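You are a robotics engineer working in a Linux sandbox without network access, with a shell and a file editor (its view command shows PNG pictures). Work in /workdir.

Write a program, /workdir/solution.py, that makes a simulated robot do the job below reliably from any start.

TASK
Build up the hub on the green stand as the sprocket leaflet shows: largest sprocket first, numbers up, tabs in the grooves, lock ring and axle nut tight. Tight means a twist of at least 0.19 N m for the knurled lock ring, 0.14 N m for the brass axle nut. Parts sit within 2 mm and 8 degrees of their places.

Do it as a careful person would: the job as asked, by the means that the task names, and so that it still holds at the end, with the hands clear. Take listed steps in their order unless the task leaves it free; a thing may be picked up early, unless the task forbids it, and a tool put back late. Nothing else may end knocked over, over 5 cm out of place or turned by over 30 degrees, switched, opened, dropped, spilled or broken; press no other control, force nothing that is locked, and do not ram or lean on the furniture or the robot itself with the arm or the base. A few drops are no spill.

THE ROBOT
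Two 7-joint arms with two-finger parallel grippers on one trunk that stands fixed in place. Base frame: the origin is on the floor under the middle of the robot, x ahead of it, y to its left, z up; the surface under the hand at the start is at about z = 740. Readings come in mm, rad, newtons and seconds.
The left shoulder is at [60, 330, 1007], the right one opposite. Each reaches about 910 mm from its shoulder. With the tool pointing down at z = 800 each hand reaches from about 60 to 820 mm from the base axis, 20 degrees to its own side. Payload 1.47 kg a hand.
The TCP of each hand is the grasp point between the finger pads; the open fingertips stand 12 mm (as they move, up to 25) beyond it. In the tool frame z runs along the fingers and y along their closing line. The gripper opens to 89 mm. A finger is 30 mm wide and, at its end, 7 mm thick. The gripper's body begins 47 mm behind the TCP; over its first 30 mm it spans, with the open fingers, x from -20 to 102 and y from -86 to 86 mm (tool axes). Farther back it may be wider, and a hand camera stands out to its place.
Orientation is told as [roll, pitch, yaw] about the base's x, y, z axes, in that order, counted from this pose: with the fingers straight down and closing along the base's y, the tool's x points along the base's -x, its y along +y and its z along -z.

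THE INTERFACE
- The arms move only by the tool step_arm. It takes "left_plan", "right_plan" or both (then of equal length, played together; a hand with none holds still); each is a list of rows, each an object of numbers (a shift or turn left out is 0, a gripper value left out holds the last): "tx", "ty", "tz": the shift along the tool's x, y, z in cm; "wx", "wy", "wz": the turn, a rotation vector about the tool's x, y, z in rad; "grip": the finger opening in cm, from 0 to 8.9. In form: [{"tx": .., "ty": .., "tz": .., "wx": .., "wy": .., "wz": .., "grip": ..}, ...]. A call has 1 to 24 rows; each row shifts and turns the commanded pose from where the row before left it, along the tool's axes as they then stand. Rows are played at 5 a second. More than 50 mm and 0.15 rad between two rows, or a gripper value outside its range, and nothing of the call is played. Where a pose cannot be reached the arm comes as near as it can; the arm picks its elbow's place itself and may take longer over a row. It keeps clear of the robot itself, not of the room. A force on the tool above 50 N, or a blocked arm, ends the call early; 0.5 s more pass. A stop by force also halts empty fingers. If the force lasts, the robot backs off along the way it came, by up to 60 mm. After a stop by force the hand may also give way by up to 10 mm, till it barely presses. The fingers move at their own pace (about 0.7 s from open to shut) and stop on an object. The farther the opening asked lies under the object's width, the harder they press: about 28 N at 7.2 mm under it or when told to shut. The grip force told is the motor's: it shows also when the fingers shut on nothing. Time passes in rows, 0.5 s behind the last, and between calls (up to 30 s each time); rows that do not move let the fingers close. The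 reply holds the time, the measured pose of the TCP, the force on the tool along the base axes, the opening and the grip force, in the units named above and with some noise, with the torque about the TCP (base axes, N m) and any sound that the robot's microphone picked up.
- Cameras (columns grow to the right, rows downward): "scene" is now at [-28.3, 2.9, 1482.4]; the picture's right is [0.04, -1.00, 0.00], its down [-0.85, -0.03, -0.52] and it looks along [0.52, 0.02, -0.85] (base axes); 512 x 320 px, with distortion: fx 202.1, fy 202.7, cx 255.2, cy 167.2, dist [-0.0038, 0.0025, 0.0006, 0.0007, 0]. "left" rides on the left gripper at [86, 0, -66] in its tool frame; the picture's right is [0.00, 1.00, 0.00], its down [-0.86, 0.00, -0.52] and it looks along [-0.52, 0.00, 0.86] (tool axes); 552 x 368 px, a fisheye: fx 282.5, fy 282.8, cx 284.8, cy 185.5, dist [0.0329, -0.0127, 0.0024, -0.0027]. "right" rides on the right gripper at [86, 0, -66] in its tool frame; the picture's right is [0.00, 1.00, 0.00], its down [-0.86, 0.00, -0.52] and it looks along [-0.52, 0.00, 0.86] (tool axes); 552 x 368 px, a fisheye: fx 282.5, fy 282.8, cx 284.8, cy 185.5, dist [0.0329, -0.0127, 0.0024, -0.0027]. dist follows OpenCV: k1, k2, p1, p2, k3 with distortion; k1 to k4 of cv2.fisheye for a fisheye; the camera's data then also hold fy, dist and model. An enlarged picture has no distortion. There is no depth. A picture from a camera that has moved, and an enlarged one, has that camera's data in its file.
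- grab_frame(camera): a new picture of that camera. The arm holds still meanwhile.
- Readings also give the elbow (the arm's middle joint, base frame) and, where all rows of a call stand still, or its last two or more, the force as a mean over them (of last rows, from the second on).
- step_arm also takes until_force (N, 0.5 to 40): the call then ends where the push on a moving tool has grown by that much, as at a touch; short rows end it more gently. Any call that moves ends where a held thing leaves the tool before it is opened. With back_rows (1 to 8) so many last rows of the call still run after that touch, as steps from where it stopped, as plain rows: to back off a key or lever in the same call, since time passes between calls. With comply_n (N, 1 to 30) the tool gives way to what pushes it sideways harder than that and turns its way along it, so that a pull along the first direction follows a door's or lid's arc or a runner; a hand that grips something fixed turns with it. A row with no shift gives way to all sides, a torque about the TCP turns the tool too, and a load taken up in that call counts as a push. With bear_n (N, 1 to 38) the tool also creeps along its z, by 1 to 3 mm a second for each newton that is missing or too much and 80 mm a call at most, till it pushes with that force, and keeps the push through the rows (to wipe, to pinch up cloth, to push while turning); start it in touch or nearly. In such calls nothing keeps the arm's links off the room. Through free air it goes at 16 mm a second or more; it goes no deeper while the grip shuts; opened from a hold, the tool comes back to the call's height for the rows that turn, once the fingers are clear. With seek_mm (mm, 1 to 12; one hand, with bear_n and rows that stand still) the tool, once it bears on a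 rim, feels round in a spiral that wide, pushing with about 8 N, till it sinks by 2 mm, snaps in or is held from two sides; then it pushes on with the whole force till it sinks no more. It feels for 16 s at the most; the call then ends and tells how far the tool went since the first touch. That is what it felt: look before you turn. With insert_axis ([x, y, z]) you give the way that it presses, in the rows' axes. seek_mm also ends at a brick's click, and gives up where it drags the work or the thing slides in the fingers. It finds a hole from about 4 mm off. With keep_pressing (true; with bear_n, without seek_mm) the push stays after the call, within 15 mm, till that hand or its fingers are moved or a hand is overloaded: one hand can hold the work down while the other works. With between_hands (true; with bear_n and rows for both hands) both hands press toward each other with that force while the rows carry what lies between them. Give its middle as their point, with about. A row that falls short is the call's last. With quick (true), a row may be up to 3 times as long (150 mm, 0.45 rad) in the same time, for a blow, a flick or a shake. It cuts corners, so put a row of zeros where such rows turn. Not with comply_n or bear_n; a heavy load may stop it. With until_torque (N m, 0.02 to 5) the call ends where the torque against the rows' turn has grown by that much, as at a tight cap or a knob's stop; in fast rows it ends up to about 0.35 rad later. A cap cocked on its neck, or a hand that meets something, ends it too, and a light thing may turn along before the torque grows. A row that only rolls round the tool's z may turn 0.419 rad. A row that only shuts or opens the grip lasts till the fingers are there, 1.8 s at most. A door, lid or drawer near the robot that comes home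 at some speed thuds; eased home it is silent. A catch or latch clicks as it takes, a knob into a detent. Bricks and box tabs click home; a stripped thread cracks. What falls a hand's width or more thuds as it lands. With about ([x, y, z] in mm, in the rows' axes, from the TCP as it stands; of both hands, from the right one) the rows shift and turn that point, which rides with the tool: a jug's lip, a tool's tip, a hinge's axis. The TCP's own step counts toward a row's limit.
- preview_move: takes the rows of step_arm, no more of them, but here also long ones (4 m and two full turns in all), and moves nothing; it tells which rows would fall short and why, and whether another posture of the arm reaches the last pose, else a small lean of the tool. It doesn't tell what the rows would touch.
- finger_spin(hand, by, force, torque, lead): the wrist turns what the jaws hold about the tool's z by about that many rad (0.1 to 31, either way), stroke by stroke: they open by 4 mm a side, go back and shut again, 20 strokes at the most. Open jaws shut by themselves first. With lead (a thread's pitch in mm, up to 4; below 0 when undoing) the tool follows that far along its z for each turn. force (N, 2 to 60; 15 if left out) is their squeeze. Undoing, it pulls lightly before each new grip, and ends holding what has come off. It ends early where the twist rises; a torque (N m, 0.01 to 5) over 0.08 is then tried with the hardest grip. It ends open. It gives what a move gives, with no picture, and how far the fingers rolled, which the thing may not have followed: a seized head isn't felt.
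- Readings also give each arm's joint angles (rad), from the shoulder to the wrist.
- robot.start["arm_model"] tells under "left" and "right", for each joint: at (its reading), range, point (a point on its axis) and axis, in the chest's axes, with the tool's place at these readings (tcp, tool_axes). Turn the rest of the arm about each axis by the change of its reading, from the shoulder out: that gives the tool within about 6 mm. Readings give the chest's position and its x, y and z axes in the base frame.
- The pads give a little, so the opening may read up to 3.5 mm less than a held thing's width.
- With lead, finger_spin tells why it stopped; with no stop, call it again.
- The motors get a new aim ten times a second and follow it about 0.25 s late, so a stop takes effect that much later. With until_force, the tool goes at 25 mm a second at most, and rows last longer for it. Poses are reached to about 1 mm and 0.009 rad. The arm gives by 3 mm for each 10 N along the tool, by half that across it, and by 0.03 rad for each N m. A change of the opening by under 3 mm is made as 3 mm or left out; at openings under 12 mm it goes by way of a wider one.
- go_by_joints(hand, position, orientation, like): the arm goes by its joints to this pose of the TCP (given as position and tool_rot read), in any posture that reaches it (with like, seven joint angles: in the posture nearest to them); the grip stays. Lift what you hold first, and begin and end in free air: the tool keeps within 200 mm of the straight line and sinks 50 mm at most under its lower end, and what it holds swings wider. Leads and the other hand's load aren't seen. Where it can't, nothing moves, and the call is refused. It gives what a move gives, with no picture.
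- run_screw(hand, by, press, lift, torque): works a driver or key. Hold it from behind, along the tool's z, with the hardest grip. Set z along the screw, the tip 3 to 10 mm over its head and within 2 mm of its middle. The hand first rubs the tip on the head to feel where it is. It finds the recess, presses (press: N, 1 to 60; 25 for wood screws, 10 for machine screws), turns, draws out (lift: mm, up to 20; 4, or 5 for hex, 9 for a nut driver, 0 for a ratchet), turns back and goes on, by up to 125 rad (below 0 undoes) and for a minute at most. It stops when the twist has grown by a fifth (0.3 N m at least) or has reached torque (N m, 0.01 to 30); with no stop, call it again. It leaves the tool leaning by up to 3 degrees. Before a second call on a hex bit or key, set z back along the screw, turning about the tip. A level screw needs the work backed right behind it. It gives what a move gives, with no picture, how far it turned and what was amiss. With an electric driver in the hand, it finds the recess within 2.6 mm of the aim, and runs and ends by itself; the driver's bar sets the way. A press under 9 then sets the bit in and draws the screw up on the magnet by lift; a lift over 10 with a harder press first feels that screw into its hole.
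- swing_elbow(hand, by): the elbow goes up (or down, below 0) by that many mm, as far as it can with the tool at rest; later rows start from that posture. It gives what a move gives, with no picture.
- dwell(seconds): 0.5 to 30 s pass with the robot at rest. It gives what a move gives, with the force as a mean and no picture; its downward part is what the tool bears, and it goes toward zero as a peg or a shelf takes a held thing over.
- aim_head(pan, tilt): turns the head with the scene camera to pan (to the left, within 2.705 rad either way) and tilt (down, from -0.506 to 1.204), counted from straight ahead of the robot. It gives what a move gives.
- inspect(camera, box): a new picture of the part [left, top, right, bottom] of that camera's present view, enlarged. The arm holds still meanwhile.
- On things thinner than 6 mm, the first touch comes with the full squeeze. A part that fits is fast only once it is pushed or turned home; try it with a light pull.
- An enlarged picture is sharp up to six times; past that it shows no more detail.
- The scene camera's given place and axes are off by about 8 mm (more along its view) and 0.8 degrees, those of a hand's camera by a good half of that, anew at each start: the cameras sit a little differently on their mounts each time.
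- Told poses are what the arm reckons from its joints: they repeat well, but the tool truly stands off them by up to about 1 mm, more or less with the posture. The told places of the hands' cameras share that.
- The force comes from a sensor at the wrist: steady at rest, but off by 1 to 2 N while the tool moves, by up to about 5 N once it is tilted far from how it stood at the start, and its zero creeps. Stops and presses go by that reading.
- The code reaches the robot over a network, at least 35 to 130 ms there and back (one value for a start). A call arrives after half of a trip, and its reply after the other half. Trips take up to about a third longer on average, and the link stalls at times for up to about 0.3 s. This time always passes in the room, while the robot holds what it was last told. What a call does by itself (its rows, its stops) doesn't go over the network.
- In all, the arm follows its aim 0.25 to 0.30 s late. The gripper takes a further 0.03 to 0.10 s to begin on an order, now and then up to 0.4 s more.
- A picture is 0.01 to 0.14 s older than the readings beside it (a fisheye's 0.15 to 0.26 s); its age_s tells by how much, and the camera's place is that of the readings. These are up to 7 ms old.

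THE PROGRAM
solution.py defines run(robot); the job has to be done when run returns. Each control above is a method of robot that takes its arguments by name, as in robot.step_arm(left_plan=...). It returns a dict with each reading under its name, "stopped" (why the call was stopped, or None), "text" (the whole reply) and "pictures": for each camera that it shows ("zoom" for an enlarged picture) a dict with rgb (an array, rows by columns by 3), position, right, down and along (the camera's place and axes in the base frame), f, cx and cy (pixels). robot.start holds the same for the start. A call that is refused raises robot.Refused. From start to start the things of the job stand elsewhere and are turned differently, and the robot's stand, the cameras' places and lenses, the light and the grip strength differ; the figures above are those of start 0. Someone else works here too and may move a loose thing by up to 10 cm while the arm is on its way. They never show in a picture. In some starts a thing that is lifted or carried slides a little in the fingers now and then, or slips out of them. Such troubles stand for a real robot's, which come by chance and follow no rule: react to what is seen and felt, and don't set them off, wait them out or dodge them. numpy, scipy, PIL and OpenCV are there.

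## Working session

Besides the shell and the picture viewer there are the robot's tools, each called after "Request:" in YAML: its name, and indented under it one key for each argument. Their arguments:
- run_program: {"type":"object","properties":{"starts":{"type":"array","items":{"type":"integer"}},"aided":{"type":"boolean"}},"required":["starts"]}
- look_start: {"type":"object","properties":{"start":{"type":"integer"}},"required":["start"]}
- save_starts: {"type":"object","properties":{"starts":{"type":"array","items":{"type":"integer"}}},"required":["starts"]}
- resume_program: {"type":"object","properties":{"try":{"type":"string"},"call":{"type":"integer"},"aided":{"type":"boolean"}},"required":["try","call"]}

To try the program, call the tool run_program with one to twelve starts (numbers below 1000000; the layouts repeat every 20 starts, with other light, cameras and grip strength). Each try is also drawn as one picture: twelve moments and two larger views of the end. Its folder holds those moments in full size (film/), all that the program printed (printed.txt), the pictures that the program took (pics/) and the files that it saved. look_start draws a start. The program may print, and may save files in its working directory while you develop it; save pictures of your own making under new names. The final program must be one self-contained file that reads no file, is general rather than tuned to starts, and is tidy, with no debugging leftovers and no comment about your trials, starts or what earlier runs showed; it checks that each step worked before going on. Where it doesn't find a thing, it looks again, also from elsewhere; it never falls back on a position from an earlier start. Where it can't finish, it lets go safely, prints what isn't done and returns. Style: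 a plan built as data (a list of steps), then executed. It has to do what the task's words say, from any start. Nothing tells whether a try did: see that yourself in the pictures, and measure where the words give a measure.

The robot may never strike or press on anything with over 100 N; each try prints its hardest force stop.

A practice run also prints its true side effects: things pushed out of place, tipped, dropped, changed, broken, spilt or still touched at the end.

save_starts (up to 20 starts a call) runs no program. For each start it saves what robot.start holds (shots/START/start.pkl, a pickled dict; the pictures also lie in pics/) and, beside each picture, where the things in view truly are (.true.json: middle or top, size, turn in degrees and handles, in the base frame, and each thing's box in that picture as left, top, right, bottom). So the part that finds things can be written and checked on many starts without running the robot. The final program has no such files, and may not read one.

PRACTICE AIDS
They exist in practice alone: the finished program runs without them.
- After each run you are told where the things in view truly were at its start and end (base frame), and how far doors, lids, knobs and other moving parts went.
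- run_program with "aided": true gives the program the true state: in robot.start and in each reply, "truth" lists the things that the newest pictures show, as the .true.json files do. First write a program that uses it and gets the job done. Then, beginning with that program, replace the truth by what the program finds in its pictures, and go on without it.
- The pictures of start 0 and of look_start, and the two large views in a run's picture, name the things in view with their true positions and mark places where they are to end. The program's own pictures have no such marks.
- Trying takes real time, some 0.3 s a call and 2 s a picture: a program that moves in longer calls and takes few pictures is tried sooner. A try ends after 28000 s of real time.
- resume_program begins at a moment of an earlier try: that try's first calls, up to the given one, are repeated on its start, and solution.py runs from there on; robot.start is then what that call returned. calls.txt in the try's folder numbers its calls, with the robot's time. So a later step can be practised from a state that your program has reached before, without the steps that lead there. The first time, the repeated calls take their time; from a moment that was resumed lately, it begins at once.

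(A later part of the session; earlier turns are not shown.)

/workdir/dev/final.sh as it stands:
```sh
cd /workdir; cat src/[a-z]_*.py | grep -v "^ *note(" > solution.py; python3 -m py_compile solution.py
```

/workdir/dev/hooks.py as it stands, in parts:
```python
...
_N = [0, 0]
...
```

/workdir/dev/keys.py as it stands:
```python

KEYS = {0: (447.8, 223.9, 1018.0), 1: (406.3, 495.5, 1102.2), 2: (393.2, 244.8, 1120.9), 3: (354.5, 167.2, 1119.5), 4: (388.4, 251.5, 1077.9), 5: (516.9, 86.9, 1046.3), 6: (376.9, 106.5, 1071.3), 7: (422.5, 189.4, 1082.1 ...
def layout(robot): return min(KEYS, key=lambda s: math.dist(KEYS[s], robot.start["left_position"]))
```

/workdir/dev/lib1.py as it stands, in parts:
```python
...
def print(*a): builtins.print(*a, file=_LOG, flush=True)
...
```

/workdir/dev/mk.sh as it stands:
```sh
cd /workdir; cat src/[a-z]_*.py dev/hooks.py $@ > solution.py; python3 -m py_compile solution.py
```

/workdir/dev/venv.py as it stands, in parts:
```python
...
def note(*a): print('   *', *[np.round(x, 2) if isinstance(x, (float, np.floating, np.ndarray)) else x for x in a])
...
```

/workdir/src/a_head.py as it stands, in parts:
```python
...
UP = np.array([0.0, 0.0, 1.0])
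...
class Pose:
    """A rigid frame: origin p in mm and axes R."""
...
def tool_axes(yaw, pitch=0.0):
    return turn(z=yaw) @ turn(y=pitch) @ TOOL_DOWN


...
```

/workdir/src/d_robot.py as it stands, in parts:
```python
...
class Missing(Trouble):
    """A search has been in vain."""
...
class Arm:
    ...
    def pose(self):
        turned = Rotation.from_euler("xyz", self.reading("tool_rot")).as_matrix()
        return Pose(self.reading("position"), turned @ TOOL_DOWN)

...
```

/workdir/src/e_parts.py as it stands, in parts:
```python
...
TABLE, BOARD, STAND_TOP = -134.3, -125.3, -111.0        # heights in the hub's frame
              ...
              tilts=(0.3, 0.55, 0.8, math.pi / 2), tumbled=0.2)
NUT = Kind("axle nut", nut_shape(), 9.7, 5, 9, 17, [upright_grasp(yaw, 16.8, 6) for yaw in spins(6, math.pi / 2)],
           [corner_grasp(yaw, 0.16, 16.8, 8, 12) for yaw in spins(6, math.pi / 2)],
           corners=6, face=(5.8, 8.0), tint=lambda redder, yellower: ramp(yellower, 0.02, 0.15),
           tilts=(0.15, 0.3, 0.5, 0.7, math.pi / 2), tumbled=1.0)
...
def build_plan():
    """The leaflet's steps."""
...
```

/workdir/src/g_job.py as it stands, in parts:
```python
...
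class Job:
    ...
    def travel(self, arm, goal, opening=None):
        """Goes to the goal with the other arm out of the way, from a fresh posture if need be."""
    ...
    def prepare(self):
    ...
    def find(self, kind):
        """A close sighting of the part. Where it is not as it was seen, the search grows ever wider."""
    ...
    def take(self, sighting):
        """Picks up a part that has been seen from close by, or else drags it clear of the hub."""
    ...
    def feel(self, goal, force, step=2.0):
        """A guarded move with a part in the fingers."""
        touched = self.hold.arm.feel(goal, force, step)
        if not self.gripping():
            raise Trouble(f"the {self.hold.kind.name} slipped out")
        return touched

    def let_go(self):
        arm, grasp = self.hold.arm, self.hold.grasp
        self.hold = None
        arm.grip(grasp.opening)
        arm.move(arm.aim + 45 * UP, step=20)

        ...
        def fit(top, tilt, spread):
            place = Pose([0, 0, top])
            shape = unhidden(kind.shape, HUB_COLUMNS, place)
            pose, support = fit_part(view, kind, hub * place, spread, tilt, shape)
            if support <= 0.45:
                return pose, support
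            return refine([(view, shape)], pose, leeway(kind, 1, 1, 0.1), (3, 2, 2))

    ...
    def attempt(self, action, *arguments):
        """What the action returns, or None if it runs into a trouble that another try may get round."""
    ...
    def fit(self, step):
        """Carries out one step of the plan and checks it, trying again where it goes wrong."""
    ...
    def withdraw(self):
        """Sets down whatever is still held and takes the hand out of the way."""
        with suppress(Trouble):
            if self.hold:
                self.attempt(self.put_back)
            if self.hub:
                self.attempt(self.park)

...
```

```bash
cd /workdir; cut -c1-230 runs/066_start611/log.txt | head -120
```

```text
{'stopped': None, 'time': 842.0, 'right_position': [518.5, -234.2, 783.0], 'right_tool_rot': [0.0, 0.003, -1.403], 'right_wrist_force': [0.1, 0.0, 0.6], 'right_mean force': [0.16, 0.15, 0.71], 'right_torque': [-0.01, 0.02, 0.01], 
   * truth [([497.0, -240.0, 776.0], 90, -80.0)]
#2 t=843.9 step r n=3  p[518.5, -234.2, 783.0] r[0.0, 0.003, -1.403] F[0.1, 0.2, 0.7] T[-0.03, 0.03, 0.01] w=53.2 gf=0.0 q7=-1.497  
#3 t=849.3 step r n=24 {'until_force': 12} p[518.2, -234.3, 901.0] r[0.0, 0.003, -1.403] F[0.0, 0.2, 0.5] T[-0.04, 0.03, 0.01] w=53.2 gf=0.0 q7=-1.527  
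#4 t=852.1 step r n=11 {'until_force': 12} p[518.4, -233.6, 955.6] r[0.0, 0.003, -1.403] F[0.2, 0.3, 0.3] T[-0.05, 0.04, 0.0] w=53.2 gf=0.1 q7=-1.532  
   * truth [([499.0, -249.0, 774.0], 90, -80.0)]
#6 t=853.6 step r n=3  p[518.4, -233.6, 955.6] r[0.0, 0.003, -1.403] F[0.3, 0.3, 0.4] T[-0.05, 0.06, 0.02] w=30.0 gf=0.1 q7=-1.532  
#8 t=855.9 step r n=3  p[518.4, -233.6, 955.6] r[0.0, 0.003, -1.403] F[0.5, 0.2, 0.3] T[-0.02, 0.09, 0.01] w=60.0 gf=0.2 q7=-1.532  
#10 t=857.9 step r n=3  p[518.4, -233.6, 955.6] r[0.0, 0.003, -1.403] F[0.1, 0.0, 0.5] T[0.0, 0.02, 0.0] w=88.7 gf=0.0 q7=-1.532  
#13 t=861.4 step r n=9  p[517.8, -235.9, 850.0] r[0.0, -0.003, -1.567] F[0.2, 0.3, 0.6] T[-0.05, 0.05, 0.01] w=0.0 gf=21.1 q7=-1.347  
#14 t=864.2 step r n=11 {'until_force': 3} p[518.4, -236.6, 797.8] r[0.002, -0.003, -1.567] F[0.3, 0.3, 0.6] T[-0.06, 0.06, 0.01] w=0.0 gf=20.7 q7=-1.33  
#15 t=866.9 step r n=10 {'until_force': 3} p[563.2, -236.0, 797.4] r[0.002, -0.003, -1.567] F[0.1, 0.1, 0.6] T[-0.02, 0.02, 0.02] w=0.0 gf=21.5 q7=-1.34  
#16 t=869.3 step r n=9 {'until_force': 3} p[518.5, -235.7, 798.5] r[0.002, -0.003, -1.567] F[0.3, 0.3, 0.7] T[-0.04, 0.07, 0.01] w=0.0 gf=20.9 q7=-1.326  
#17 t=871.7 step r n=9 {'until_force': 3} p[517.9, -191.3, 797.3] r[0.002, -0.003, -1.567] F[0.5, 0.2, 0.6] T[-0.03, 0.1, 0.01] w=0.0 gf=21.4 q7=-1.222  
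#18 t=874.3 step r n=10 {'until_force': 3} p[518.3, -236.4, 797.7] r[0.002, -0.003, -1.567] F[0.2, 0.5, 0.6] T[-0.08, 0.05, 0.01] w=0.0 gf=21.4 q7=-1.326  
#19 t=876.7 step r n=9 {'until_force': 3} p[473.1, -235.7, 798.2] r[0.002, -0.003, -1.567] F[0.2, 0.3, 0.5] T[-0.04, 0.05, 0.01] w=0.0 gf=20.9 q7=-1.314  
#20 t=879.3 step r n=10 {'until_force': 3} p[518.7, -236.5, 797.5] r[0.002, -0.003, -1.567] F[0.3, 0.0, 0.5] T[0.0, 0.06, 0.02] w=0.0 gf=20.9 q7=-1.325  
#21 t=881.9 step r n=10 {'until_force': 3} p[518.1, -281.0, 798.5] r[0.002, -0.003, -1.567] F[0.0, 0.0, 0.5] T[-0.01, 0.02, 0.01] w=0.0 gf=20.6 q7=-1.429  
#23 t=886.3 step r n=15  p[280.5, -480.2, 1020.3] r[0.002, -0.003, -1.567] F[0.2, 0.2, 0.5] T[-0.03, 0.06, 0.0] w=0.0 gf=21.4 q7=-1.939  
#25 t=892.2 step l n=23  p[535.4, -140.9, 851.2] r[0.0, 0.002, 1.572] F[-0.3, -0.6, 0.5] T[0.11, -0.07, 0.01] w=0.0 gf=21.9 q7=-0.663  
#26 t=895.0 step l n=11 {'until_force': 3} p[535.5, -140.8, 797.5] r[0.0, 0.0, 1.572] F[-0.2, -0.5, 0.3] T[0.09, -0.05, 0.02] w=0.0 gf=21.7 q7=-0.651  
#27 t=897.6 step l n=10 {'until_force': 3} p[579.7, -140.5, 797.4] r[0.0, 0.0, 1.571] F[-0.4, -0.8, 0.5] T[0.14, -0.08, 0.02] w=0.0 gf=21.8 q7=-0.726  
#28 t=900.0 step l n=9 {'until_force': 3} p[534.9, -140.4, 798.2] r[-0.002, 0.002, 1.572] F[-0.4, -0.4, 0.5] T[0.09, -0.08, 0.02] w=0.0 gf=22.1 q7=-0.651  
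#29 t=902.4 step l n=9 {'until_force': 3} p[535.4, -95.3, 797.6] r[0.0, 0.002, 1.572] F[-0.3, -0.5, 0.2] T[0.09, -0.06, 0.01] w=0.0 gf=21.3 q7=-0.689  
#30 t=905.0 step l n=10 {'until_force': 3} p[535.0, -140.8, 796.9] r[0.0, 0.0, 1.572] F[0.0, -0.6, 0.4] T[0.1, -0.03, 0.01] w=0.0 gf=22.0 q7=-0.651  
#31 t=907.4 step l n=9 {'until_force': 3} p[489.9, -140.6, 797.7] r[-0.002, 0.002, 1.571] F[0.0, -0.6, 0.7] T[0.1, -0.02, 0.01] w=0.0 gf=21.6 q7=-0.583  
#32 t=910.0 step l n=10 {'until_force': 3} p[535.7, -141.0, 797.4] r[0.0, 0.0, 1.572] F[-0.4, -0.9, 0.2] T[0.14, -0.09, 0.02] w=0.0 gf=22.2 q7=-0.653  
#33 t=912.7 step l n=10 {'until_force': 3} p[535.4, -185.0, 797.7] r[0.0, 0.0, 1.572] F[-0.1, -0.4, 0.3] T[0.08, -0.04, 0.01] w=0.0 gf=21.7 q7=-0.634  
# 34 PREVIEW left hand would fall short: row 1 (row 1: the arm is stretched; short by 11.0 mm and 0.0 rad; another posture of the arm reaches the last pose)
   * UNFOLD left [ 280.  480. 1020.] 1.57 [ 0.68  1.06  0.3   0.93 -0.28  1.18 -0.63]
#35 t=918.4 step l n=24 {'until_force': 12} p[535.1, -186.0, 916.2] r[0.0, 0.0, 1.571] F[-0.3, -0.6, 0.2] T[0.1, -0.07, 0.02] w=0.0 gf=21.3 q7=-0.668  
#36 t=920.0 step l n=22 {'until_force': 12} p[534.4, -185.2, 937.3] r[-0.002, 0.0, 1.572] F[-0.2, -0.8, 0.6] T[0.13, -0.07, 0.01] w=0.0 gf=21.9 q7=-0.691  
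#37 t=923.1 go_b l n=0  p[279.3, 479.9, 1020.0] r[0.0, -0.003, 1.569] F[0.1, -0.6, 0.6] T[0.11, -0.01, 0.02] w=0.0 gf=22.2 q7=-1.922  
#39 t=924.6 step l n=4  p[279.7, 479.9, 1020.1] r[0.002, -0.003, 1.569] F[0.0, -0.6, 0.6] T[0.1, -0.03, 0.02] w=0.0 gf=22.3 q7=-1.92  
#41 t=928.4 step r n=15  p[508.4, -328.3, 851.4] r[0.002, -0.003, -1.567] F[0.1, -0.3, 0.4] T[0.03, 0.04, 0.01] w=0.0 gf=21.3 q7=-1.569  
#42 t=931.2 step r n=11 {'until_force': 3} p[508.6, -328.0, 797.9] r[0.0, -0.003, -1.567] F[0.3, 0.0, 0.6] T[0.0, 0.07, 0.01] w=0.0 gf=21.1 q7=-1.574  
#43 t=933.6 step r n=9 {'until_force': 3} p[553.4, -328.3, 798.1] r[0.0, -0.003, -1.567] F[0.0, 0.1, 0.5] T[-0.02, 0.02, 0.01] w=0.0 gf=21.0 q7=-1.58  
#44 t=936.2 step r n=10 {'until_force': 3} p[507.6, -327.9, 798.0] r[0.002, -0.003, -1.567] F[-0.1, -0.3, 0.2] T[0.03, 0.02, 0.0] w=0.0 gf=21.0 q7=-1.571  
#45 t=938.6 step r n=9 {'until_force': 3} p[508.3, -282.4, 797.9] r[0.002, -0.003, -1.567] F[0.2, -0.4, 0.1] T[0.05, 0.04, 0.0] w=0.0 gf=21.3 q7=-1.461  
#46 t=941.2 step r n=10 {'until_force': 3} p[508.3, -328.6, 798.1] r[0.002, -0.003, -1.567] F[0.1, 0.0, 0.4] T[0.01, 0.03, 0.01] w=0.0 gf=20.7 q7=-1.573  
#47 t=943.8 step r n=10 {'until_force': 3} p[463.0, -327.5, 797.5] r[0.002, -0.003, -1.567] F[0.3, -0.4, 0.3] T[0.05, 0.07, 0.0] w=0.0 gf=20.8 q7=-1.564  
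#48 t=946.2 step r n=9 {'until_force': 3} p[508.1, -328.7, 798.1] r[0.0, -0.003, -1.567] F[-0.1, -0.4, 0.6] T[0.06, -0.01, 0.0] w=0.0 gf=21.3 q7=-1.571  
#49 t=948.8 step r n=10 {'until_force': 3} p[508.4, -373.5, 797.7] r[0.002, -0.004, -1.569] F[0.1, 0.1, 0.4] T[-0.01, 0.04, 0.01] w=0.0 gf=21.6 q7=-1.679  
#51 t=952.6 step r n=14  p[430.1, -276.8, 851.7] r[0.002, -0.004, -1.567] F[-0.1, -0.5, 0.4] T[0.07, 0.01, 0.01] w=0.0 gf=21.0 q7=-1.436  
#52 t=955.4 step r n=11 {'until_force': 3} p[430.1, -276.8, 797.4] r[0.0, -0.004, -1.567] F[0.0, -0.5, 0.7] T[0.08, 0.02, 0.0] w=0.0 gf=20.9 q7=-1.421  
#53 t=957.8 step r n=9 {'until_force': 3} p[475.7, -277.4, 797.8] r[0.002, -0.004, -1.567] F[-0.3, -0.3, 0.2] T[0.04, -0.02, 0.0] w=0.0 gf=21.3 q7=-1.428  
#54 t=960.5 step r n=10 {'until_force': 3} p[430.2, -276.9, 797.4] r[0.002, -0.004, -1.567] F[-0.2, -0.3, 0.7] T[0.05, 0.0, 0.01] w=0.0 gf=21.4 q7=-1.422  
#55 t=963.1 step r n=10 {'until_force': 3} p[430.7, -231.8, 798.0] r[0.002, -0.004, -1.567] F[0.1, -0.4, 0.7] T[0.06, 0.04, 0.0] w=0.0 gf=21.2 q7=-1.299  
#56 t=965.5 step r n=9 {'until_force': 3} p[430.1, -276.8, 798.4] r[0.002, -0.004, -1.567] F[0.1, -0.2, 0.4] T[0.03, 0.03, 0.01] w=0.0 gf=21.1 q7=-1.422  
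#57 t=968.1 step r n=10 {'until_force': 3} p[385.1, -277.1, 798.0] r[0.002, -0.004, -1.567] F[0.0, -0.3, 0.3] T[0.04, 0.02, 0.0] w=0.0 gf=21.1 q7=-1.419  
#58 t=970.5 step r n=9 {'until_force': 3} p[429.8, -276.9, 797.9] r[0.0, -0.004, -1.567] F[0.0, -0.1, 0.2] T[0.0, 0.01, 0.01] w=0.0 gf=20.7 q7=-1.422  
#59 t=972.9 step r n=9 {'until_force': 3} p[430.6, -322.0, 798.0] r[0.002, -0.004, -1.567] F[-0.1, -0.3, 0.5] T[0.04, 0.01, 0.0] w=0.0 gf=20.8 q7=-1.545  
#61 t=976.6 step r n=14  p[418.2, -209.4, 851.0] r[0.0, -0.002, -1.569] F[0.0, -0.4, 0.6] T[0.05, 0.02, 0.0] w=0.0 gf=21.0 q7=-1.272  
#62 t=979.5 step r n=11 {'until_force': 3} p[418.5, -208.8, 797.5] r[0.0, -0.002, -1.569] F[-0.2, -0.2, 0.6] T[0.02, -0.01, 0.0] w=0.0 gf=20.8 q7=-1.237  
#63 t=982.1 step r n=10 {'until_force': 3} p[463.6, -208.8, 797.3] r[-0.002, -0.002, -1.571] F[0.0, 0.0, 0.3] T[-0.02, 0.01, 0.01] w=0.0 gf=21.0 q7=-1.244  
#64 t=984.5 step r n=9 {'until_force': 3} p[418.2, -209.1, 798.4] r[0.0, -0.002, -1.569] F[-0.2, -0.2, 0.7] T[0.03, -0.01, 0.01] w=0.0 gf=21.1 q7=-1.237  
#65 t=987.1 step r n=10 {'until_force': 3} p[418.6, -163.6, 798.1] r[0.0, -0.002, -1.569] F[0.2, -0.1, 0.5] T[0.01, 0.04, 0.01] w=0.0 gf=21.4 q7=-1.112  
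#66 t=989.5 step r n=9 {'until_force': 3} p[418.5, -209.4, 797.9] r[0.0, 0.0, -1.571] F[-0.1, -0.2, 0.6] T[0.03, 0.0, 0.0] w=0.0 gf=21.1 q7=-1.239  
#67 t=991.9 step r n=9 {'until_force': 3} p[372.8, -208.9, 797.6] r[0.0, -0.002, -1.569] F[-0.1, -0.1, 0.3] T[0.01, 0.01, 0.0] w=0.0 gf=21.2 q7=-1.234  
#68 t=994.5 step r n=10 {'until_force': 3} p[418.3, -208.9, 797.9] r[-0.002, -0.002, -1.571] F[0.2, 0.1, 0.4] T[-0.03, 0.04, 0.0] w=0.0 gf=21.3 q7=-1.237  
#69 t=996.9 step r n=9 {'until_force': 3} p[418.5, -253.9, 798.2] r[0.0, 0.0, -1.571] F[0.0, 0.1, 0.5] T[-0.02, 0.02, 0.01] w=0.0 gf=21.7 q7=-1.363  
#71 t=999.7 step r n=10  p[519.0, -301.2, 959.9] r[-0.002, 0.251, -1.573] F[-0.2, -0.1, 0.7] T[-0.01, -0.03, -0.03] w=88.7 gf=0.1 q7=-1.752  
   * round 12-tooth sprocket 0.77[ 471. -252.  751.] 0.33[ 428. -278.  751.] 0.33[ 408. -135.  742.] 0.32[ 415. -208.  751.]
#74 t=1018.1 step r n=19  p[481.8, -250.0, 836.6] r[-0.002, 0.161, -2.969] F[-0.1, -0.2, 0.6] T[0.01, 0.02, 0.01] w=78.8 gf=0.0 q7=0.016  
   * look 12-tooth sprocket [ 470.55 -251.83  750.95] 1.74 0.0 0.75
#77 t=1026.2 step r n=17  p[471.3, -319.0, 959.5] r[0.002, 0.25, -1.569] F[0.0, 0.0, 0.6] T[-0.03, 0.0, -0.02] w=88.7 gf=0.1 q7=-1.775  
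#80 t=1032.6 step r n=18  p[480.6, -247.7, 836.0] r[-0.004, 0.166, -2.796] F[-0.2, -0.2, 0.3] T[0.02, 0.0, 0.0] w=58.7 gf=0.0 q7=-0.218  
   * grasp right -2.79 [-14.36   0.    18.19] 10.85 REVERSED
#81 t=1035.3 step r n=4 {'until_force': 8} p[480.6, -247.8, 796.8] r[-0.004, 0.166, -2.796] F[0.0, -0.4, 0.3] T[0.04, 0.03, 0.01] w=58.7 gf=0.1 q7=-0.204  
   * again [ 470.72 -252.03  751.04] 1.74 0.0 0.73 0.84
#83 t=1037.0 step r n=3 {'until_force': 8} p[480.9, -248.5, 785.7] r[0.002, 0.155, -2.795] F[-0.4, -0.1, 0.5] T[0.01, -0.03, 0.0] w=58.7 gf=0.0 q7=-0.182  
#84 t=1039.5 step r n=8 {'until_force': 3} p[481.5, -248.9, 772.5] r[0.0, 0.154, -2.795] F[0.0, -0.3, 0.8] T[0.06, 0.05, 0.02] w=58.7 gf=0.3 q7=-0.175 STOP 8 (right): F 
#85 t=1040.9 step r n=3  p[481.4, -248.7, 773.6] r[0.0, 0.154, -2.795] F[0.4, 0.1, 2.7] T[-0.01, 0.05, 0.01] w=53.2 gf=26.6 q7=-0.178  
   * closed 1.21 0.44 [0.4 0.1 2.7] 26.6
#86 t=1042.5 step r n=5 {'until_force': 12} p[481.7, -248.7, 782.6] r[0.0, 0.155, -2.795] F[-0.1, -0.4, 0.3] T[0.04, 0.0, 0.01] w=53.2 gf=25.8 q7=-0.182  
#87 t=1043.9 step r n=4  p[481.6, -248.1, 837.8] r[0.0, 0.154, -2.795] F[-0.1, -0.1, 0.2] T[0.0, 0.01, -0.01] w=53.2 gf=26.1 q7=-0.208  
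```

```bash
cd /workdir && cat > dev/t23.py <<'E'

def topple(job, kind, x, y, heading):
    job.take(job.find(kind)); hold = job.hold; arm = hold.arm
    axes = tool_axes(heading, 1.27); middle = job.bench([x, y, BOARD + 19])
    tool = Pose(middle - axes @ hold.part([0, 0, -kind.height / 2]), axes)
    job.travel(arm, tool + 25 * UP); job.feel(tool, 3); job.let_go()
    job.sightings = [s for s in job.sightings if s.kind is not kind]
def run(robot):
    full = build_plan(); plan = full[-2:] + full[:-2]; n = layout(robot); t0 = _time.time()
    job = Job(robot, plan); job.prepare(); job.fit(plan[0]); job.done = 1; step = plan[1]
    note("=====", 1, 'nut')
    if n == 14:
        sets = job.grasp_sets
        job.grasp_sets = lambda kind, pose: [kind.low_grasps] if pose.p[2] < 800 else sets(kind, pose)
    else:
        topple(job, NUT, *{2: (-72, -350, -1.57), 3: (-140, -345, -1.2), 11: (-140, -345, -2.1), 8: (20, -350, -1.3), 6: (-145, -320, -2.4)}[n])
        job.attempt(job.review, step)
    put = job.put_on
    def limited(step):
        if _N[0] > 260: raise Missing('limit')
        put(step)
    job.put_on = limited; job.seek = job.find
    try: job.fit(step); print('OK')
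    except Trouble as e: print('FAILED', e)
    job.withdraw()
E
sh dev/mk.sh dev/keys.py dev/t23.py
```

```text
(no output)
```

Request:
run_program:
  starts: [614,2,3,11,8,6]
  aided: true

```text
start 614: the program crashed; ended at 272 s after 127 calls; force stops 0; side effects: none; picture: runs/067_start614/film.png
truly, at the start (base frame, mm): spoke guard middle [468.0, 320.0, 762.0], turned -90.0 degrees; twenty-eight-tooth sprocket middle [472.0, 170.0, 762.0], turned -90.0 degrees; spacer ring middle [252.0, 231.0, 760.0], turned -90.0 degrees; twenty-four-tooth sprocket middle [475.0, -290.0, 762.0], turned -90.0 degrees; spacer ring middle [258.0, 161.0, 760.0], turned -90.0 degrees; twenty-one-tooth sprocket middle [310.0, 315.0, 762.0], turned -90.0 degrees; spacer ring middle [258.0, 91.0, 760.0], turned -90.0 degrees; nineteen-tooth sprocket middle [485.0, -160.0, 762.0], turned -90.0 degrees; spacer ring middle [258.0, -73.0, 760.0], turned -90.0 degrees; seventeen-tooth sprocket middle [345.0, 189.0, 762.0], turned -90.0 degrees; spacer ring middle [265.0, -141.0, 760.0], turned -90.0 degrees; fifteen-tooth sprocket middle [385.0, -141.0, 762.0], turned -90.0 degrees; spacer ring middle [268.0, -209.0, 760.0], turned -90.0 degrees; thirteen-tooth sprocket middle [262.0, 9.0, 762.0], turned -90.0 degrees; spacer ring middle [280.0, -277.0, 760.0], turned -90.0 degrees; twelve-tooth sprocket middle [368.0, -236.0, 762.0], turned -90.0 degrees
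truly, at the end (base frame, mm): spoke guard middle [468.0, 320.0, 762.0], turned -90.0 degrees; twenty-eight-tooth sprocket middle [472.0, 170.0, 762.0], turned -90.0 degrees; spacer ring middle [252.0, 231.0, 760.0], turned -90.0 degrees; twenty-four-tooth sprocket middle [475.0, -290.0, 762.0], turned -90.0 degrees; spacer ring middle [258.0, 161.0, 760.0], turned -90.0 degrees; twenty-one-tooth sprocket middle [310.0, 315.0, 762.0], turned -90.0 degrees; spacer ring middle [258.0, 91.0, 760.0], turned -90.0 degrees; nineteen-tooth sprocket middle [485.0, -160.0, 762.0], turned -90.0 degrees; spacer ring middle [258.0, -73.0, 760.0], turned -90.0 degrees; seventeen-tooth sprocket middle [345.0, 189.0, 762.0], turned -90.0 degrees; spacer ring middle [265.0, -141.0, 760.0], turned -90.0 degrees; fifteen-tooth sprocket middle [385.0, -141.0, 762.0], turned -90.0 degrees; spacer ring middle [268.0, -209.0, 760.0], turned -90.0 degrees; thirteen-tooth sprocket middle [262.0, 9.0, 762.0], turned -90.0 degrees; spacer ring middle [280.0, -277.0, 760.0], turned -90.0 degrees; twelve-tooth sprocket middle [368.0, -236.0, 762.0], turned -90.0 degrees
Traceback (most recent call last):
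  File "solution.py", line 2058, in run
    topple(job, NUT, *{2: (-72, -350, -1.57), 3: (-140, -345, -1.2), 11: (-140, -345, -2.1), 8: (20, -350, -1.3), 6: (-145, -320, -2.4)}[n])
                      ~~~~~~~~~~~~~~~~~~~~~~~~~~~~~~~~~~~~~~~~~~~~~~~~~~~~~~~~~~~~~~~~~~~~~~~~~~~~~~~~~~~~~~~~~~~~~~~~~~~~~~~~~~~~~~~~~~^^^
KeyError: 4

start 2: the program ran to its end; ended at 387 s after 155 calls; force stops 0; side effects: none; picture: runs/067_start2/film.png
truly, at the start (base frame, mm): spoke guard middle [518.0, 320.0, 762.0], turned -90.0 degrees; twenty-eight-tooth sprocket middle [522.0, 170.0, 762.0], turned -90.0 degrees; spacer ring middle [302.0, 231.0, 760.0], turned -90.0 degrees; twenty-four-tooth sprocket middle [525.0, -290.0, 762.0], turned -90.0 degrees; spacer ring middle [308.0, 161.0, 760.0], turned -90.0 degrees; twenty-one-tooth sprocket middle [360.0, 315.0, 762.0], turned -90.0 degrees; spacer ring middle [308.0, 91.0, 760.0], turned -90.0 degrees; nineteen-tooth sprocket middle [535.0, -160.0, 762.0], turned -90.0 degrees; spacer ring middle [308.0, -73.0, 760.0], turned -90.0 degrees; seventeen-tooth sprocket middle [395.0, 189.0, 762.0], turned -90.0 degrees; spacer ring middle [315.0, -141.0, 760.0], turned -90.0 degrees; fifteen-tooth sprocket middle [435.0, -141.0, 762.0], turned -90.0 degrees; spacer ring middle [318.0, -209.0, 760.0], turned -90.0 degrees; thirteen-tooth sprocket middle [312.0, 9.0, 762.0], turned -90.0 degrees; spacer ring middle [330.0, -277.0, 760.0], turned -90.0 degrees; twelve-tooth sprocket middle [418.0, -236.0, 762.0], turned -90.0 degrees
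truly, at the end (base frame, mm): spoke guard middle [518.0, 320.0, 762.0], turned -90.0 degrees; twenty-eight-tooth sprocket middle [522.0, 170.0, 762.0], turned -90.0 degrees; spacer ring middle [302.0, 231.0, 760.0], turned -90.0 degrees; twenty-four-tooth sprocket middle [525.0, -290.0, 762.0], turned -90.0 degrees; spacer ring middle [308.0, 161.0, 760.0], turned -90.0 degrees; twenty-one-tooth sprocket middle [360.0, 315.0, 762.0], turned -90.0 degrees; spacer ring middle [308.0, 91.0, 760.0], turned -90.0 degrees; nineteen-tooth sprocket middle [535.0, -160.0, 762.0], turned -90.0 degrees; spacer ring middle [308.0, -73.0, 760.0], turned -90.0 degrees; seventeen-tooth sprocket middle [395.0, 189.0, 762.0], turned -90.0 degrees; spacer ring middle [315.0, -141.0, 760.0], turned -90.0 degrees; fifteen-tooth sprocket middle [435.0, -141.0, 762.0], turned -90.0 degrees; spacer ring middle [318.0, -209.0, 760.0], turned -90.0 degrees; thirteen-tooth sprocket middle [312.0, 9.0, 762.0], turned -90.0 degrees; spacer ring middle [330.0, -277.0, 760.0], turned -90.0 degrees; twelve-tooth sprocket middle [418.0, -236.0, 762.0], turned -90.0 degrees
OK

start 3: the program ran to its end; ended at 393 s after 149 calls; force stops 0; side effects: none; picture: runs/067_start3/film.png
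truly, at the start (base frame, mm): spoke guard middle [568.0, 270.0, 762.0], turned -90.0 degrees; twenty-eight-tooth sprocket middle [572.0, 120.0, 762.0], turned -90.0 degrees; spacer ring middle [352.0, 181.0, 760.0], turned -90.0 degrees; twenty-four-tooth sprocket middle [575.0, -340.0, 762.0], turned -90.0 degrees; spacer ring middle [358.0, 111.0, 760.0], turned -90.0 degrees; twenty-one-tooth sprocket middle [410.0, 265.0, 762.0], turned -90.0 degrees; spacer ring middle [358.0, 41.0, 760.0], turned -90.0 degrees; nineteen-tooth sprocket middle [585.0, -210.0, 762.0], turned -90.0 degrees; spacer ring middle [358.0, -123.0, 760.0], turned -90.0 degrees; seventeen-tooth sprocket middle [445.0, 139.0, 762.0], turned -90.0 degrees; spacer ring middle [365.0, -190.0, 760.0], turned -90.0 degrees; fifteen-tooth sprocket middle [485.0, -191.0, 762.0], turned -90.0 degrees; spacer ring middle [368.0, -258.0, 760.0], turned -90.0 degrees; thirteen-tooth sprocket middle [362.0, -41.0, 762.0], turned -90.0 degrees; spacer ring middle [380.0, -326.0, 760.0], turned -90.0 degrees; twelve-tooth sprocket middle [468.0, -286.0, 762.0], turned -90.0 degrees
truly, at the end (base frame, mm): spoke guard middle [568.0, 270.0, 762.0], turned -90.0 degrees; twenty-eight-tooth sprocket middle [572.0, 120.0, 762.0], turned -90.0 degrees; spacer ring middle [352.0, 182.0, 760.0], turned -90.0 degrees; twenty-four-tooth sprocket middle [575.0, -340.0, 762.0], turned -90.0 degrees; spacer ring middle [358.0, 112.0, 760.0], turned -90.0 degrees; twenty-one-tooth sprocket middle [410.0, 265.0, 762.0], turned -90.0 degrees; spacer ring middle [358.0, 42.0, 760.0], turned -90.0 degrees; nineteen-tooth sprocket middle [585.0, -210.0, 762.0], turned -90.0 degrees; spacer ring middle [358.0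, -122.0, 760.0], turned -90.0 degrees; seventeen-tooth sprocket middle [445.0, 139.0, 762.0], turned -90.0 degrees; spacer ring middle [365.0, -190.0, 760.0], turned -90.0 degrees; fifteen-tooth sprocket middle [485.0, -191.0, 762.0], turned -90.0 degrees; spacer ring middle [368.0, -258.0, 760.0], turned -90.0 degrees; thirteen-tooth sprocket middle [362.0, -41.0, 762.0], turned -90.0 degrees; spacer ring middle [380.0, -326.0, 760.0], turned -90.0 degrees; twelve-tooth sprocket middle [468.0, -286.0, 762.0], turned -90.0 degrees
OK

start 11: the program ran to its end; ended at 466 s after 183 calls; force stops 0; side effects: none; picture: runs/067_start11/film.png
truly, at the start (base frame, mm): spoke guard middle [618.0, 320.0, 762.0], turned -90.0 degrees; twenty-eight-tooth sprocket middle [622.0, 170.0, 762.0], turned -90.0 degrees; spacer ring middle [402.0, 232.0, 760.0], turned -90.0 degrees; twenty-four-tooth sprocket middle [625.0, -290.0, 762.0], turned -90.0 degrees; spacer ring middle [408.0, 162.0, 760.0], turned -90.0 degrees; twenty-one-tooth sprocket middle [460.0, 315.0, 762.0], turned -90.0 degrees; spacer ring middle [408.0, 92.0, 760.0], turned -90.0 degrees; nineteen-tooth sprocket middle [635.0, -160.0, 762.0], turned -90.0 degrees; spacer ring middle [408.0, -72.0, 760.0], turned -90.0 degrees; seventeen-tooth sprocket middle [495.0, 189.0, 762.0], turned -90.0 degrees; spacer ring middle [415.0, -140.0, 760.0], turned -90.0 degrees; fifteen-tooth sprocket middle [535.0, -141.0, 762.0], turned -90.0 degrees; spacer ring middle [418.0, -208.0, 760.0], turned -90.0 degrees; thirteen-tooth sprocket middle [412.0, 9.0, 762.0], turned -90.0 degrees; spacer ring middle [430.0, -276.0, 760.0], turned -90.0 degrees; twelve-tooth sprocket middle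 [518.0, -236.0, 762.0], turned -90.0 degrees
truly, at the end (base frame, mm): spoke guard middle [618.0, 320.0, 762.0], turned -90.0 degrees; twenty-eight-tooth sprocket middle [622.0, 170.0, 762.0], turned -90.0 degrees; spacer ring middle [402.0, 232.0, 760.0], turned -90.0 degrees; twenty-four-tooth sprocket middle [625.0, -290.0, 762.0], turned -90.0 degrees; spacer ring middle [408.0, 162.0, 760.0], turned -90.0 degrees; twenty-one-tooth sprocket middle [460.0, 315.0, 762.0], turned -90.0 degrees; spacer ring middle [408.0, 92.0, 760.0], turned -90.0 degrees; nineteen-tooth sprocket middle [635.0, -160.0, 762.0], turned -90.0 degrees; spacer ring middle [408.0, -72.0, 760.0], turned -90.0 degrees; seventeen-tooth sprocket middle [495.0, 189.0, 762.0], turned -90.0 degrees; spacer ring middle [415.0, -140.0, 760.0], turned -90.0 degrees; fifteen-tooth sprocket middle [535.0, -141.0, 762.0], turned -90.0 degrees; spacer ring middle [418.0, -208.0, 760.0], turned -90.0 degrees; thirteen-tooth sprocket middle [412.0, 9.0, 762.0], turned -90.0 degrees; spacer ring middle [430.0, -276.0, 760.0], turned -90.0 degrees; twelve-tooth sprocket middle [518.0, -236.0, 762.0], turned -90.0 degrees
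OK

start 8: the program ran to its end; ended at 440 s after 169 calls; force stops 0; side effects: none; picture: runs/067_start8/film.png
truly, at the start (base frame, mm): spoke guard middle [518.0, 370.0, 762.0], turned -90.0 degrees; twenty-eight-tooth sprocket middle [522.0, 220.0, 762.0], turned -90.0 degrees; spacer ring middle [302.0, 281.0, 760.0], turned -90.0 degrees; twenty-four-tooth sprocket middle [525.0, -240.0, 762.0], turned -90.0 degrees; spacer ring middle [308.0, 211.0, 760.0], turned -90.0 degrees; twenty-one-tooth sprocket middle [360.0, 365.0, 762.0], turned -90.0 degrees; spacer ring middle [308.0, 141.0, 760.0], turned -90.0 degrees; nineteen-tooth sprocket middle [535.0, -110.0, 762.0], turned -90.0 degrees; spacer ring middle [308.0, -23.0, 760.0], turned -90.0 degrees; seventeen-tooth sprocket middle [395.0, 239.0, 762.0], turned -90.0 degrees; spacer ring middle [315.0, -91.0, 760.0], turned -90.0 degrees; fifteen-tooth sprocket middle [435.0, -91.0, 762.0], turned -90.0 degrees; spacer ring middle [318.0, -159.0, 760.0], turned -90.0 degrees; thirteen-tooth sprocket middle [312.0, 59.0, 762.0], turned -90.0 degrees; spacer ring middle [330.0, -227.0, 760.0], turned -90.0 degrees; twelve-tooth sprocket middle [418.0, -186.0, 762.0], turned -90.0 degrees
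truly, at the end (base frame, mm): spoke guard middle [518.0, 370.0, 762.0], turned -90.0 degrees; twenty-eight-tooth sprocket middle [522.0, 220.0, 762.0], turned -90.0 degrees; spacer ring middle [302.0, 281.0, 760.0], turned -90.0 degrees; twenty-four-tooth sprocket middle [525.0, -240.0, 762.0], turned -90.0 degrees; spacer ring middle [308.0, 211.0, 760.0], turned -90.0 degrees; twenty-one-tooth sprocket middle [360.0, 365.0, 762.0], turned -90.0 degrees; spacer ring middle [308.0, 141.0, 760.0], turned -90.0 degrees; nineteen-tooth sprocket middle [535.0, -110.0, 762.0], turned -90.0 degrees; spacer ring middle [308.0, -23.0, 760.0], turned -90.0 degrees; seventeen-tooth sprocket middle [395.0, 239.0, 762.0], turned -90.0 degrees; spacer ring middle [315.0, -91.0, 760.0], turned -90.0 degrees; fifteen-tooth sprocket middle [435.0, -91.0, 762.0], turned -90.0 degrees; spacer ring middle [318.0, -159.0, 760.0], turned -90.0 degrees; thirteen-tooth sprocket middle [312.0, 59.0, 762.0], turned -90.0 degrees; spacer ring middle [330.0, -227.0, 760.0], turned -90.0 degrees; twelve-tooth sprocket middle [418.0, -186.0, 762.0], turned -90.0 degrees
OK

start 6: the program ran to its end; ended at 434 s after 166 calls; force stops 0; side effects: none; picture: runs/067_start6/film.png
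truly, at the start (base frame, mm): spoke guard middle [568.0, 220.0, 762.0], turned -90.0 degrees; twenty-eight-tooth sprocket middle [572.0, 70.0, 762.0], turned -90.0 degrees; spacer ring middle [352.0, 131.0, 760.0], turned -90.0 degrees; twenty-four-tooth sprocket middle [575.0, -390.0, 762.0], turned -90.0 degrees; spacer ring middle [358.0, 61.0, 760.0], turned -90.0 degrees; twenty-one-tooth sprocket middle [410.0, 215.0, 762.0], turned -90.0 degrees; spacer ring middle [358.0, -9.0, 760.0], turned -90.0 degrees; nineteen-tooth sprocket middle [585.0, -260.0, 762.0], turned -90.0 degrees; spacer ring middle [358.0, -173.0, 760.0], turned -90.0 degrees; seventeen-tooth sprocket middle [445.0, 89.0, 762.0], turned -90.0 degrees; spacer ring middle [365.0, -240.0, 760.0], turned -90.0 degrees; fifteen-tooth sprocket middle [485.0, -241.0, 762.0], turned -90.0 degrees; spacer ring middle [368.0, -308.0, 760.0], turned -90.0 degrees; thirteen-tooth sprocket middle [362.0, -91.0, 762.0], turned -90.0 degrees; spacer ring middle [380.0, -376.0, 760.0], turned -90.0 degrees; twelve-tooth sprocket middle [468.0, -336.0, 762.0], turned -90.0 degrees
truly, at the end (base frame, mm): spoke guard middle [568.0, 220.0, 762.0], turned -90.0 degrees; twenty-eight-tooth sprocket middle [572.0, 70.0, 762.0], turned -90.0 degrees; spacer ring middle [352.0, 131.0, 760.0], turned -90.0 degrees; twenty-four-tooth sprocket middle [575.0, -390.0, 762.0], turned -90.0 degrees; spacer ring middle [358.0, 61.0, 760.0], turned -90.0 degrees; twenty-one-tooth sprocket middle [410.0, 215.0, 762.0], turned -90.0 degrees; spacer ring middle [358.0, -9.0, 760.0], turned -90.0 degrees; nineteen-tooth sprocket middle [585.0, -260.0, 762.0], turned -90.0 degrees; spacer ring middle [358.0, -173.0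, 760.0], turned -90.0 degrees; seventeen-tooth sprocket middle [445.0, 89.0, 762.0], turned -90.0 degrees; spacer ring middle [365.0, -241.0, 760.0], turned -90.0 degrees; fifteen-tooth sprocket middle [485.0, -241.0, 762.0], turned -90.0 degrees; spacer ring middle [368.0, -309.0, 760.0], turned -90.0 degrees; thirteen-tooth sprocket middle [362.0, -91.0, 762.0], turned -90.0 degrees; spacer ring middle [380.0, -377.0, 760.0], turned -90.0 degrees; twelve-tooth sprocket middle [468.0, -336.0, 762.0], turned -90.0 degrees
OK
```

```bash
cd /workdir; for d in runs/067*; do echo "## $d"; sed -n '/=====/,$p' $d/log.txt | grep '\*' | cut -c6-150 | sed -E 's/  +/ /g; s/axle nut //' | head -60; done
```

```text
## runs/067_start11
===== 1 nut
look [ 424.97 -342.14 766.36] -0.0 0.0 0.98
grasp right -1.58 [ 0. 0. 18.96] 34.54 
again [ 425.07 -342.19 766.21] -0.0 0.0 0.9 0.91
closed -0.27 0.0 [0. 0.1 0. ] 19.7
round 0.80[ 397. -340. 766.] 0.51[ 424. -341. 749.] 0.30[ 410. -347. 758.] 0.28[ 522. -237. 749.]
look [ 399.6 -336.04 757.27] -0.01 1.56 0.89
look [ 399.69 -335.97 758.15] -0.01 1.57 0.85
grasp right -2.11 [ 4.5 -0. 19.93] -3.72 
again [ 399.67 -336.03 757.99] -0.01 1.57 0.85 0.86
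closed -0.14 -4.6 [-1.7 0.2 7.4] 14.4
TROUBLE the slipped out
look [ 400.38 -336.17 758.68] -0.01 1.57 0.86
look [ 400.73 -336.26 758.51] -0.01 1.57 0.85
grasp right -2.11 [ 4.5 -0. 19.94] -4.37 
again [ 400.41 -336.42 757.95] -0.01 1.57 0.79 0.86
closed -0.04 -9.4 [-2.2 -0.1 5.8] 27.8
TROUBLE the fingers did not close on the as they should
look [ 400.67 -336.48 758.3 ] -0.01 1.57 0.86
look [ 400.56 -336.73 757.95] -0.01 1.57 0.79
grasp right -2.11 [14.5 -0. 19.94] -1.28 
again [ 400.5 -336.93 757.43] -0.02 1.57 0.79 0.79
closed 0.21 0.2 [ 0.2 -0.2 0.2] 21.3
held [ 0.55 0.36 -0.48] [ 0.25 0.38 -0.09] 0.83
hub [ 0.28 0.2 -0. ] 0.78
axle [ 3.04 -4.51 37.08]
peck [0 0] 0.0 [ 0.22 0.12 31.75]
thread [ 0.27 0.15 31.35] 22.8
seat [ 0.18 -0.21 6.69] 0.74 -0.62 0.86
seat [-0.36 0.47 6.83] 0.22 -0.48 0.87
grasp right -1.58 [ 0. 0. 18.96] 6.92 
again [534.95 10.14 912.46] -0.01 0.01 0.67 0.83
closed 0.28 0.0 [0. 0.2 0.4] 18.2
held [-0.19 0.1 0.21] [0.15 0.01 0.11] 0.93
hub [ 0.2 -0.5 -0. ] 0.76
axle [ 0.22 -5.94 36.84]
peck [0 0] 0.0 [-0.18 -0.28 31.2 ]
thread [ 0.12 0.22 28.8 ] 22.8
spun 3.17 -3.3 27.2 None
spun 5.97 -4.9 26.4 the twist at the wrist rose to the torque asked for
seat [0.13 0.77 1.01] 0.14 50.39 0.8
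## runs/067_start2
===== 1 nut
look [ 324.91 -343.01 765.76] -0.0 0.0 0.98
grasp right -1.57 [ 0. 0. 18.96] 33.72 
again [ 324.93 -343.5 764.78] -0.01 0.01 0.87 0.85
closed -0.03 0.0 [-0.2 0.4 0.3] 21.1
round 0.76[ 367. -347. 766.] 0.47[ 324. -344. 749.] 0.44[ 495. -308. 766.] 0.41[ 494. -277. 766.] 0.30[ 383. -346. 749.]
look [ 368.2 -350.55 757.33] 0.53 1.57 0.87
look [ 367.85 -350.79 757.23] 0.55 1.57 0.85
grasp right -1.55 [ 5.5 0. 19.97] 2.7 
again [ 367.67 -350.73 757.34] 0.54 1.58 0.79 0.84
closed 0.54 0.3 [-0.3 -0.2 0.1] 21.9
held [ 0.43 0.15 -1.16] [ 5.8 0.02 -0.26] 0.82
hub [-0.12 1.12 -0. ] 0.78
axle [ 1.64 -5.12 36.74]
peck [0 0] 0.0 [-0.2 -0.12 32.32]
thread [-0.2 -0.12 32.32] 22.8
seat [-0.06 -0.19 6.29] 1.12 2.13 0.83
seat [-0.05 -0.47 6.54] 0.16 2.73 0.86
grasp right -1.52 [ 0. 0. 18.96] 7.09 
again [435.17 8.88 911.88] 0.06 0.03 0.62 0.74
closed -0.23 0.5 [0. 0.2 0. ] 20.6
held [ 0.01 -0.02 0.25] [-0.02 -0.35 0.66] 0.93
hub [-0.09 -0.03 0. ] 0.78
axle [ 0.19 -5.37 36.62]
peck [0 0] 0.0 [ 0.2 -0.17 31.72]
thread [-0. 0.23 28.72] 22.8
spun 3.06 -2.3 27.1 None
spun 5.97 -5.8 29.5 None
spun 6.0 -6.3 26.4 the twist at the wrist rose to the torque asked for
seat [-0.21 0.58 0.55] 0.68 55.17 0.79
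## runs/067_start3
===== 1 nut
look [ 375.61 -392.11 766.58] -0.0 0.01 0.93
grasp right -1.57 [ 0. 0. 18.96] 25.25 
again [ 375.47 -392.13 766.3 ] 0.0 0.01 0.78 0.77
closed 0.24 0.0 [-0.2 -0.4 -0.2] 23.5
round 0.81[ 351. -387. 767.] 0.41[ 375. -393. 750.] 0.25[ 460. -383. 767.]
look [ 353.07 -389.58 758.82] 0.91 1.58 0.88
look [ 353.07 -389.6 758.29] 0.92 1.58 0.87
grasp right -1.19 [-14.5 0. 19.99] 0.54 
again [ 353.2 -389.94 757.72] 0.92 1.57 0.83 0.81
closed -0.41 0.1 [-0.4 -0.5 -0.4] 28.0
held [ 0.73 0.43 -0.64] [0.22 0.2 0. ] 0.86
hub [0. 0.13 0. ] 0.7
axle [ 2.8 -4.58 36.75]
peck [0 0] 0.0 [ 0.02 -0.07 31.26]
thread [ 0.22 -0.36 28.67] 22.8
seat [ 0.34 -0.22 6.23] 0.68 0.39 0.88
seat [-0.2 0.15 6.22] 0.12 0.27 0.86
grasp right -1.57 [ 0. 0. 18.96] 6.82 
again [484.73 -39.51 912.82] 0.0 0.0 0.8 0.85
closed 0.02 0.0 [ 0.2 -0.4 -0.3] 19.6
held [-0.4 0.14 0.43] [ 0.02 0. -0.1 ] 0.88
hub [-0.03 -0.04 -0. ] 0.75
axle [-0.31 -5.43 36.63]
peck [0 0] 0.0 [-0. 0.77 31.13]
thread [ 0.2 0.07 28.73] 22.8
spun 3.08 -3.4 27.1 None
spun 6.0 -4.3 29.0 None
spun 6.0 -5.5 27.1 the twist at the wrist rose to the torque asked for
seat [0.05 0.42 0.9 ] 0.07 54.68 0.81
## runs/067_start6
===== 1 nut
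look [ 374.49 -442.03 765.43] -0.0 0.01 0.96
grasp right -1.57 [ 0. 0. 18.96] 25.1 
again [ 374.9 -441.58 765.82] 0.0 0.0 0.69 0.84
closed 0.13 0.0 [ 0. -0.2 0.2] 19.6
round 0.79[ 342. -417. 766.] 0.57[ 375. -441. 749.] 0.33[ 333. -405. 749.] 0.30[ 353. -428. 749.]
look [ 338.94 -419.84 757.79] 0.75 1.56 0.84
look [ 338.37 -419.74 757.4 ] 0.73 1.58 0.94
grasp right -2.41 [-4.5 -0. 19.99] 5.11 
again [ 338.57 -419.91 757.52] 0.73 1.58 0.77 0.86
closed -0.11 0.2 [ 0. -0.2 0.3] 19.5
held [ 0.14 -0.16 0.07] [-0.07 0.14 -0.19] 0.89
hub [-0.5 1.8 0. ] 0.79
axle [ 3.07 -4.98 37.35]
peck [0 0] 0.0 [ 0.28 -0.15 31.93]
thread [ 0.38 -0.25 28.75] 22.8
seat [ 0.55 -0.9 7.04] 0.65 0.03 0.88
seat [ 0.56 -1.14 6.51] 0.28 0.36 0.84
grasp right -1.56 [ 0. 0. 18.96] 6.67 
again [484.36 -90.3 911.04] 0.01 0.0 0.76 0.81
closed 0.2 0.0 [-1.7 0.1 0.6] 21.3
held [-0.07 -0.1 -0.01] [ 0.1 -0.21 -0.05] 0.88
hub [ 0. -0.1 -0. ] 0.7
axle [ 0.04 -5.21 36.4 ]
peck [0 0] 0.0 [-0.24 -0.31 31.9 ]
thread [ 0.06 0.19 28.8 ] 22.8
spun 3.08 -3.1 27.2 None
spun 6.0 -5.9 29.6 None
spun 6.03 -6.2 26.4 the twist at the wrist rose to the torque asked for
seat [-0.26 0.44 0.67] 0.2 49.72 0.83
## runs/067_start614
===== 1 nut
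## runs/067_start8
===== 1 nut
look [ 324.59 -292.3 766. ] -0.0 0.01 0.96
grasp right -1.57 [ 0. 0. 18.96] 35.11 
again [ 324.61 -292.52 765.58] -0.01 0.01 0.9 0.87
closed -0.23 0.0 [ 0.1 -0.2 0.4] 21.5
round 0.73[ 463. -292. 766.] 0.52[ 330. -293. 766.] 0.33[ 321. -200. 749.] 0.32[ 532. -454. 766.]
look [ 461.13 -287.58 756.96] 0.8 1.56 0.84
look [ 463.69 -296.75 756.85] 0.82 1.58 0.89
grasp right -1.29 [ 5.5 -0. 19.98] 13.2 
again [ 463.86 -296.53 756.85] 0.8 1.59 0.71 0.74
closed 0.04 0.1 [-0.2 -0.3 0.1] 27.8
held [ 0.62 0.14 -0.81] [-0.16 -0.55 0.06] 0.84
hub [ 0.08 -0.22 0. ] 0.73
axle [ 2.47 -4.7 36.55]
peck [0 0] 0.0 [-0.21 -0.09 32.13]
thread [-0.21 -0.09 31.84] 22.8
seat [0.06 0.08 5.87] 0.91 -0.44 0.89
seat [0.1 0.41 6.08] 0.14 59.96 0.89
grasp right -1.57 [ 0. 0. 18.96] 6.86 
again [434.82 59.18 911.13] 1.05 0.01 0.57 0.7
closed -0.39 0.4 [-0.9 -0.4 0.6] 19.9
held [ 0.42 -0.04 -0.51] [ 0.05 -0.15 -0.09] 0.94
hub [-0.08 -0.45 0. ] 0.74
axle [-0. -5.39 36.5 ]
peck [0 0] 0.0 [ 0.02 0.16 31.41]
thread [ 0.22 0.16 28.51] 22.8
spun 3.06 -3.2 27.2 None
spun 5.86 -5.6 30.5 the twist at the wrist rose to the torque asked for
seat [0.12 0.55 0.29] 0.79 55.11 0.84
```

```bash
cd /workdir && sh dev/final.sh && cp -r src bak/src14 && cp solution.py bak/final5.py && grep -c "note(" solution.py; awk 'length>120' solution.py | wc -l; grep -n -i -E "open\(|pickle|truth|log\(" solution.py | grep -v np.log; python3 -m pyflakes solution.py 2>&1 | head; wc -l solution.py; diff bak/final4.py solution.py | grep -c '^[<>]'
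```

```text
0
0
python3.13: No module named pyflakes
1971 solution.py
112
```

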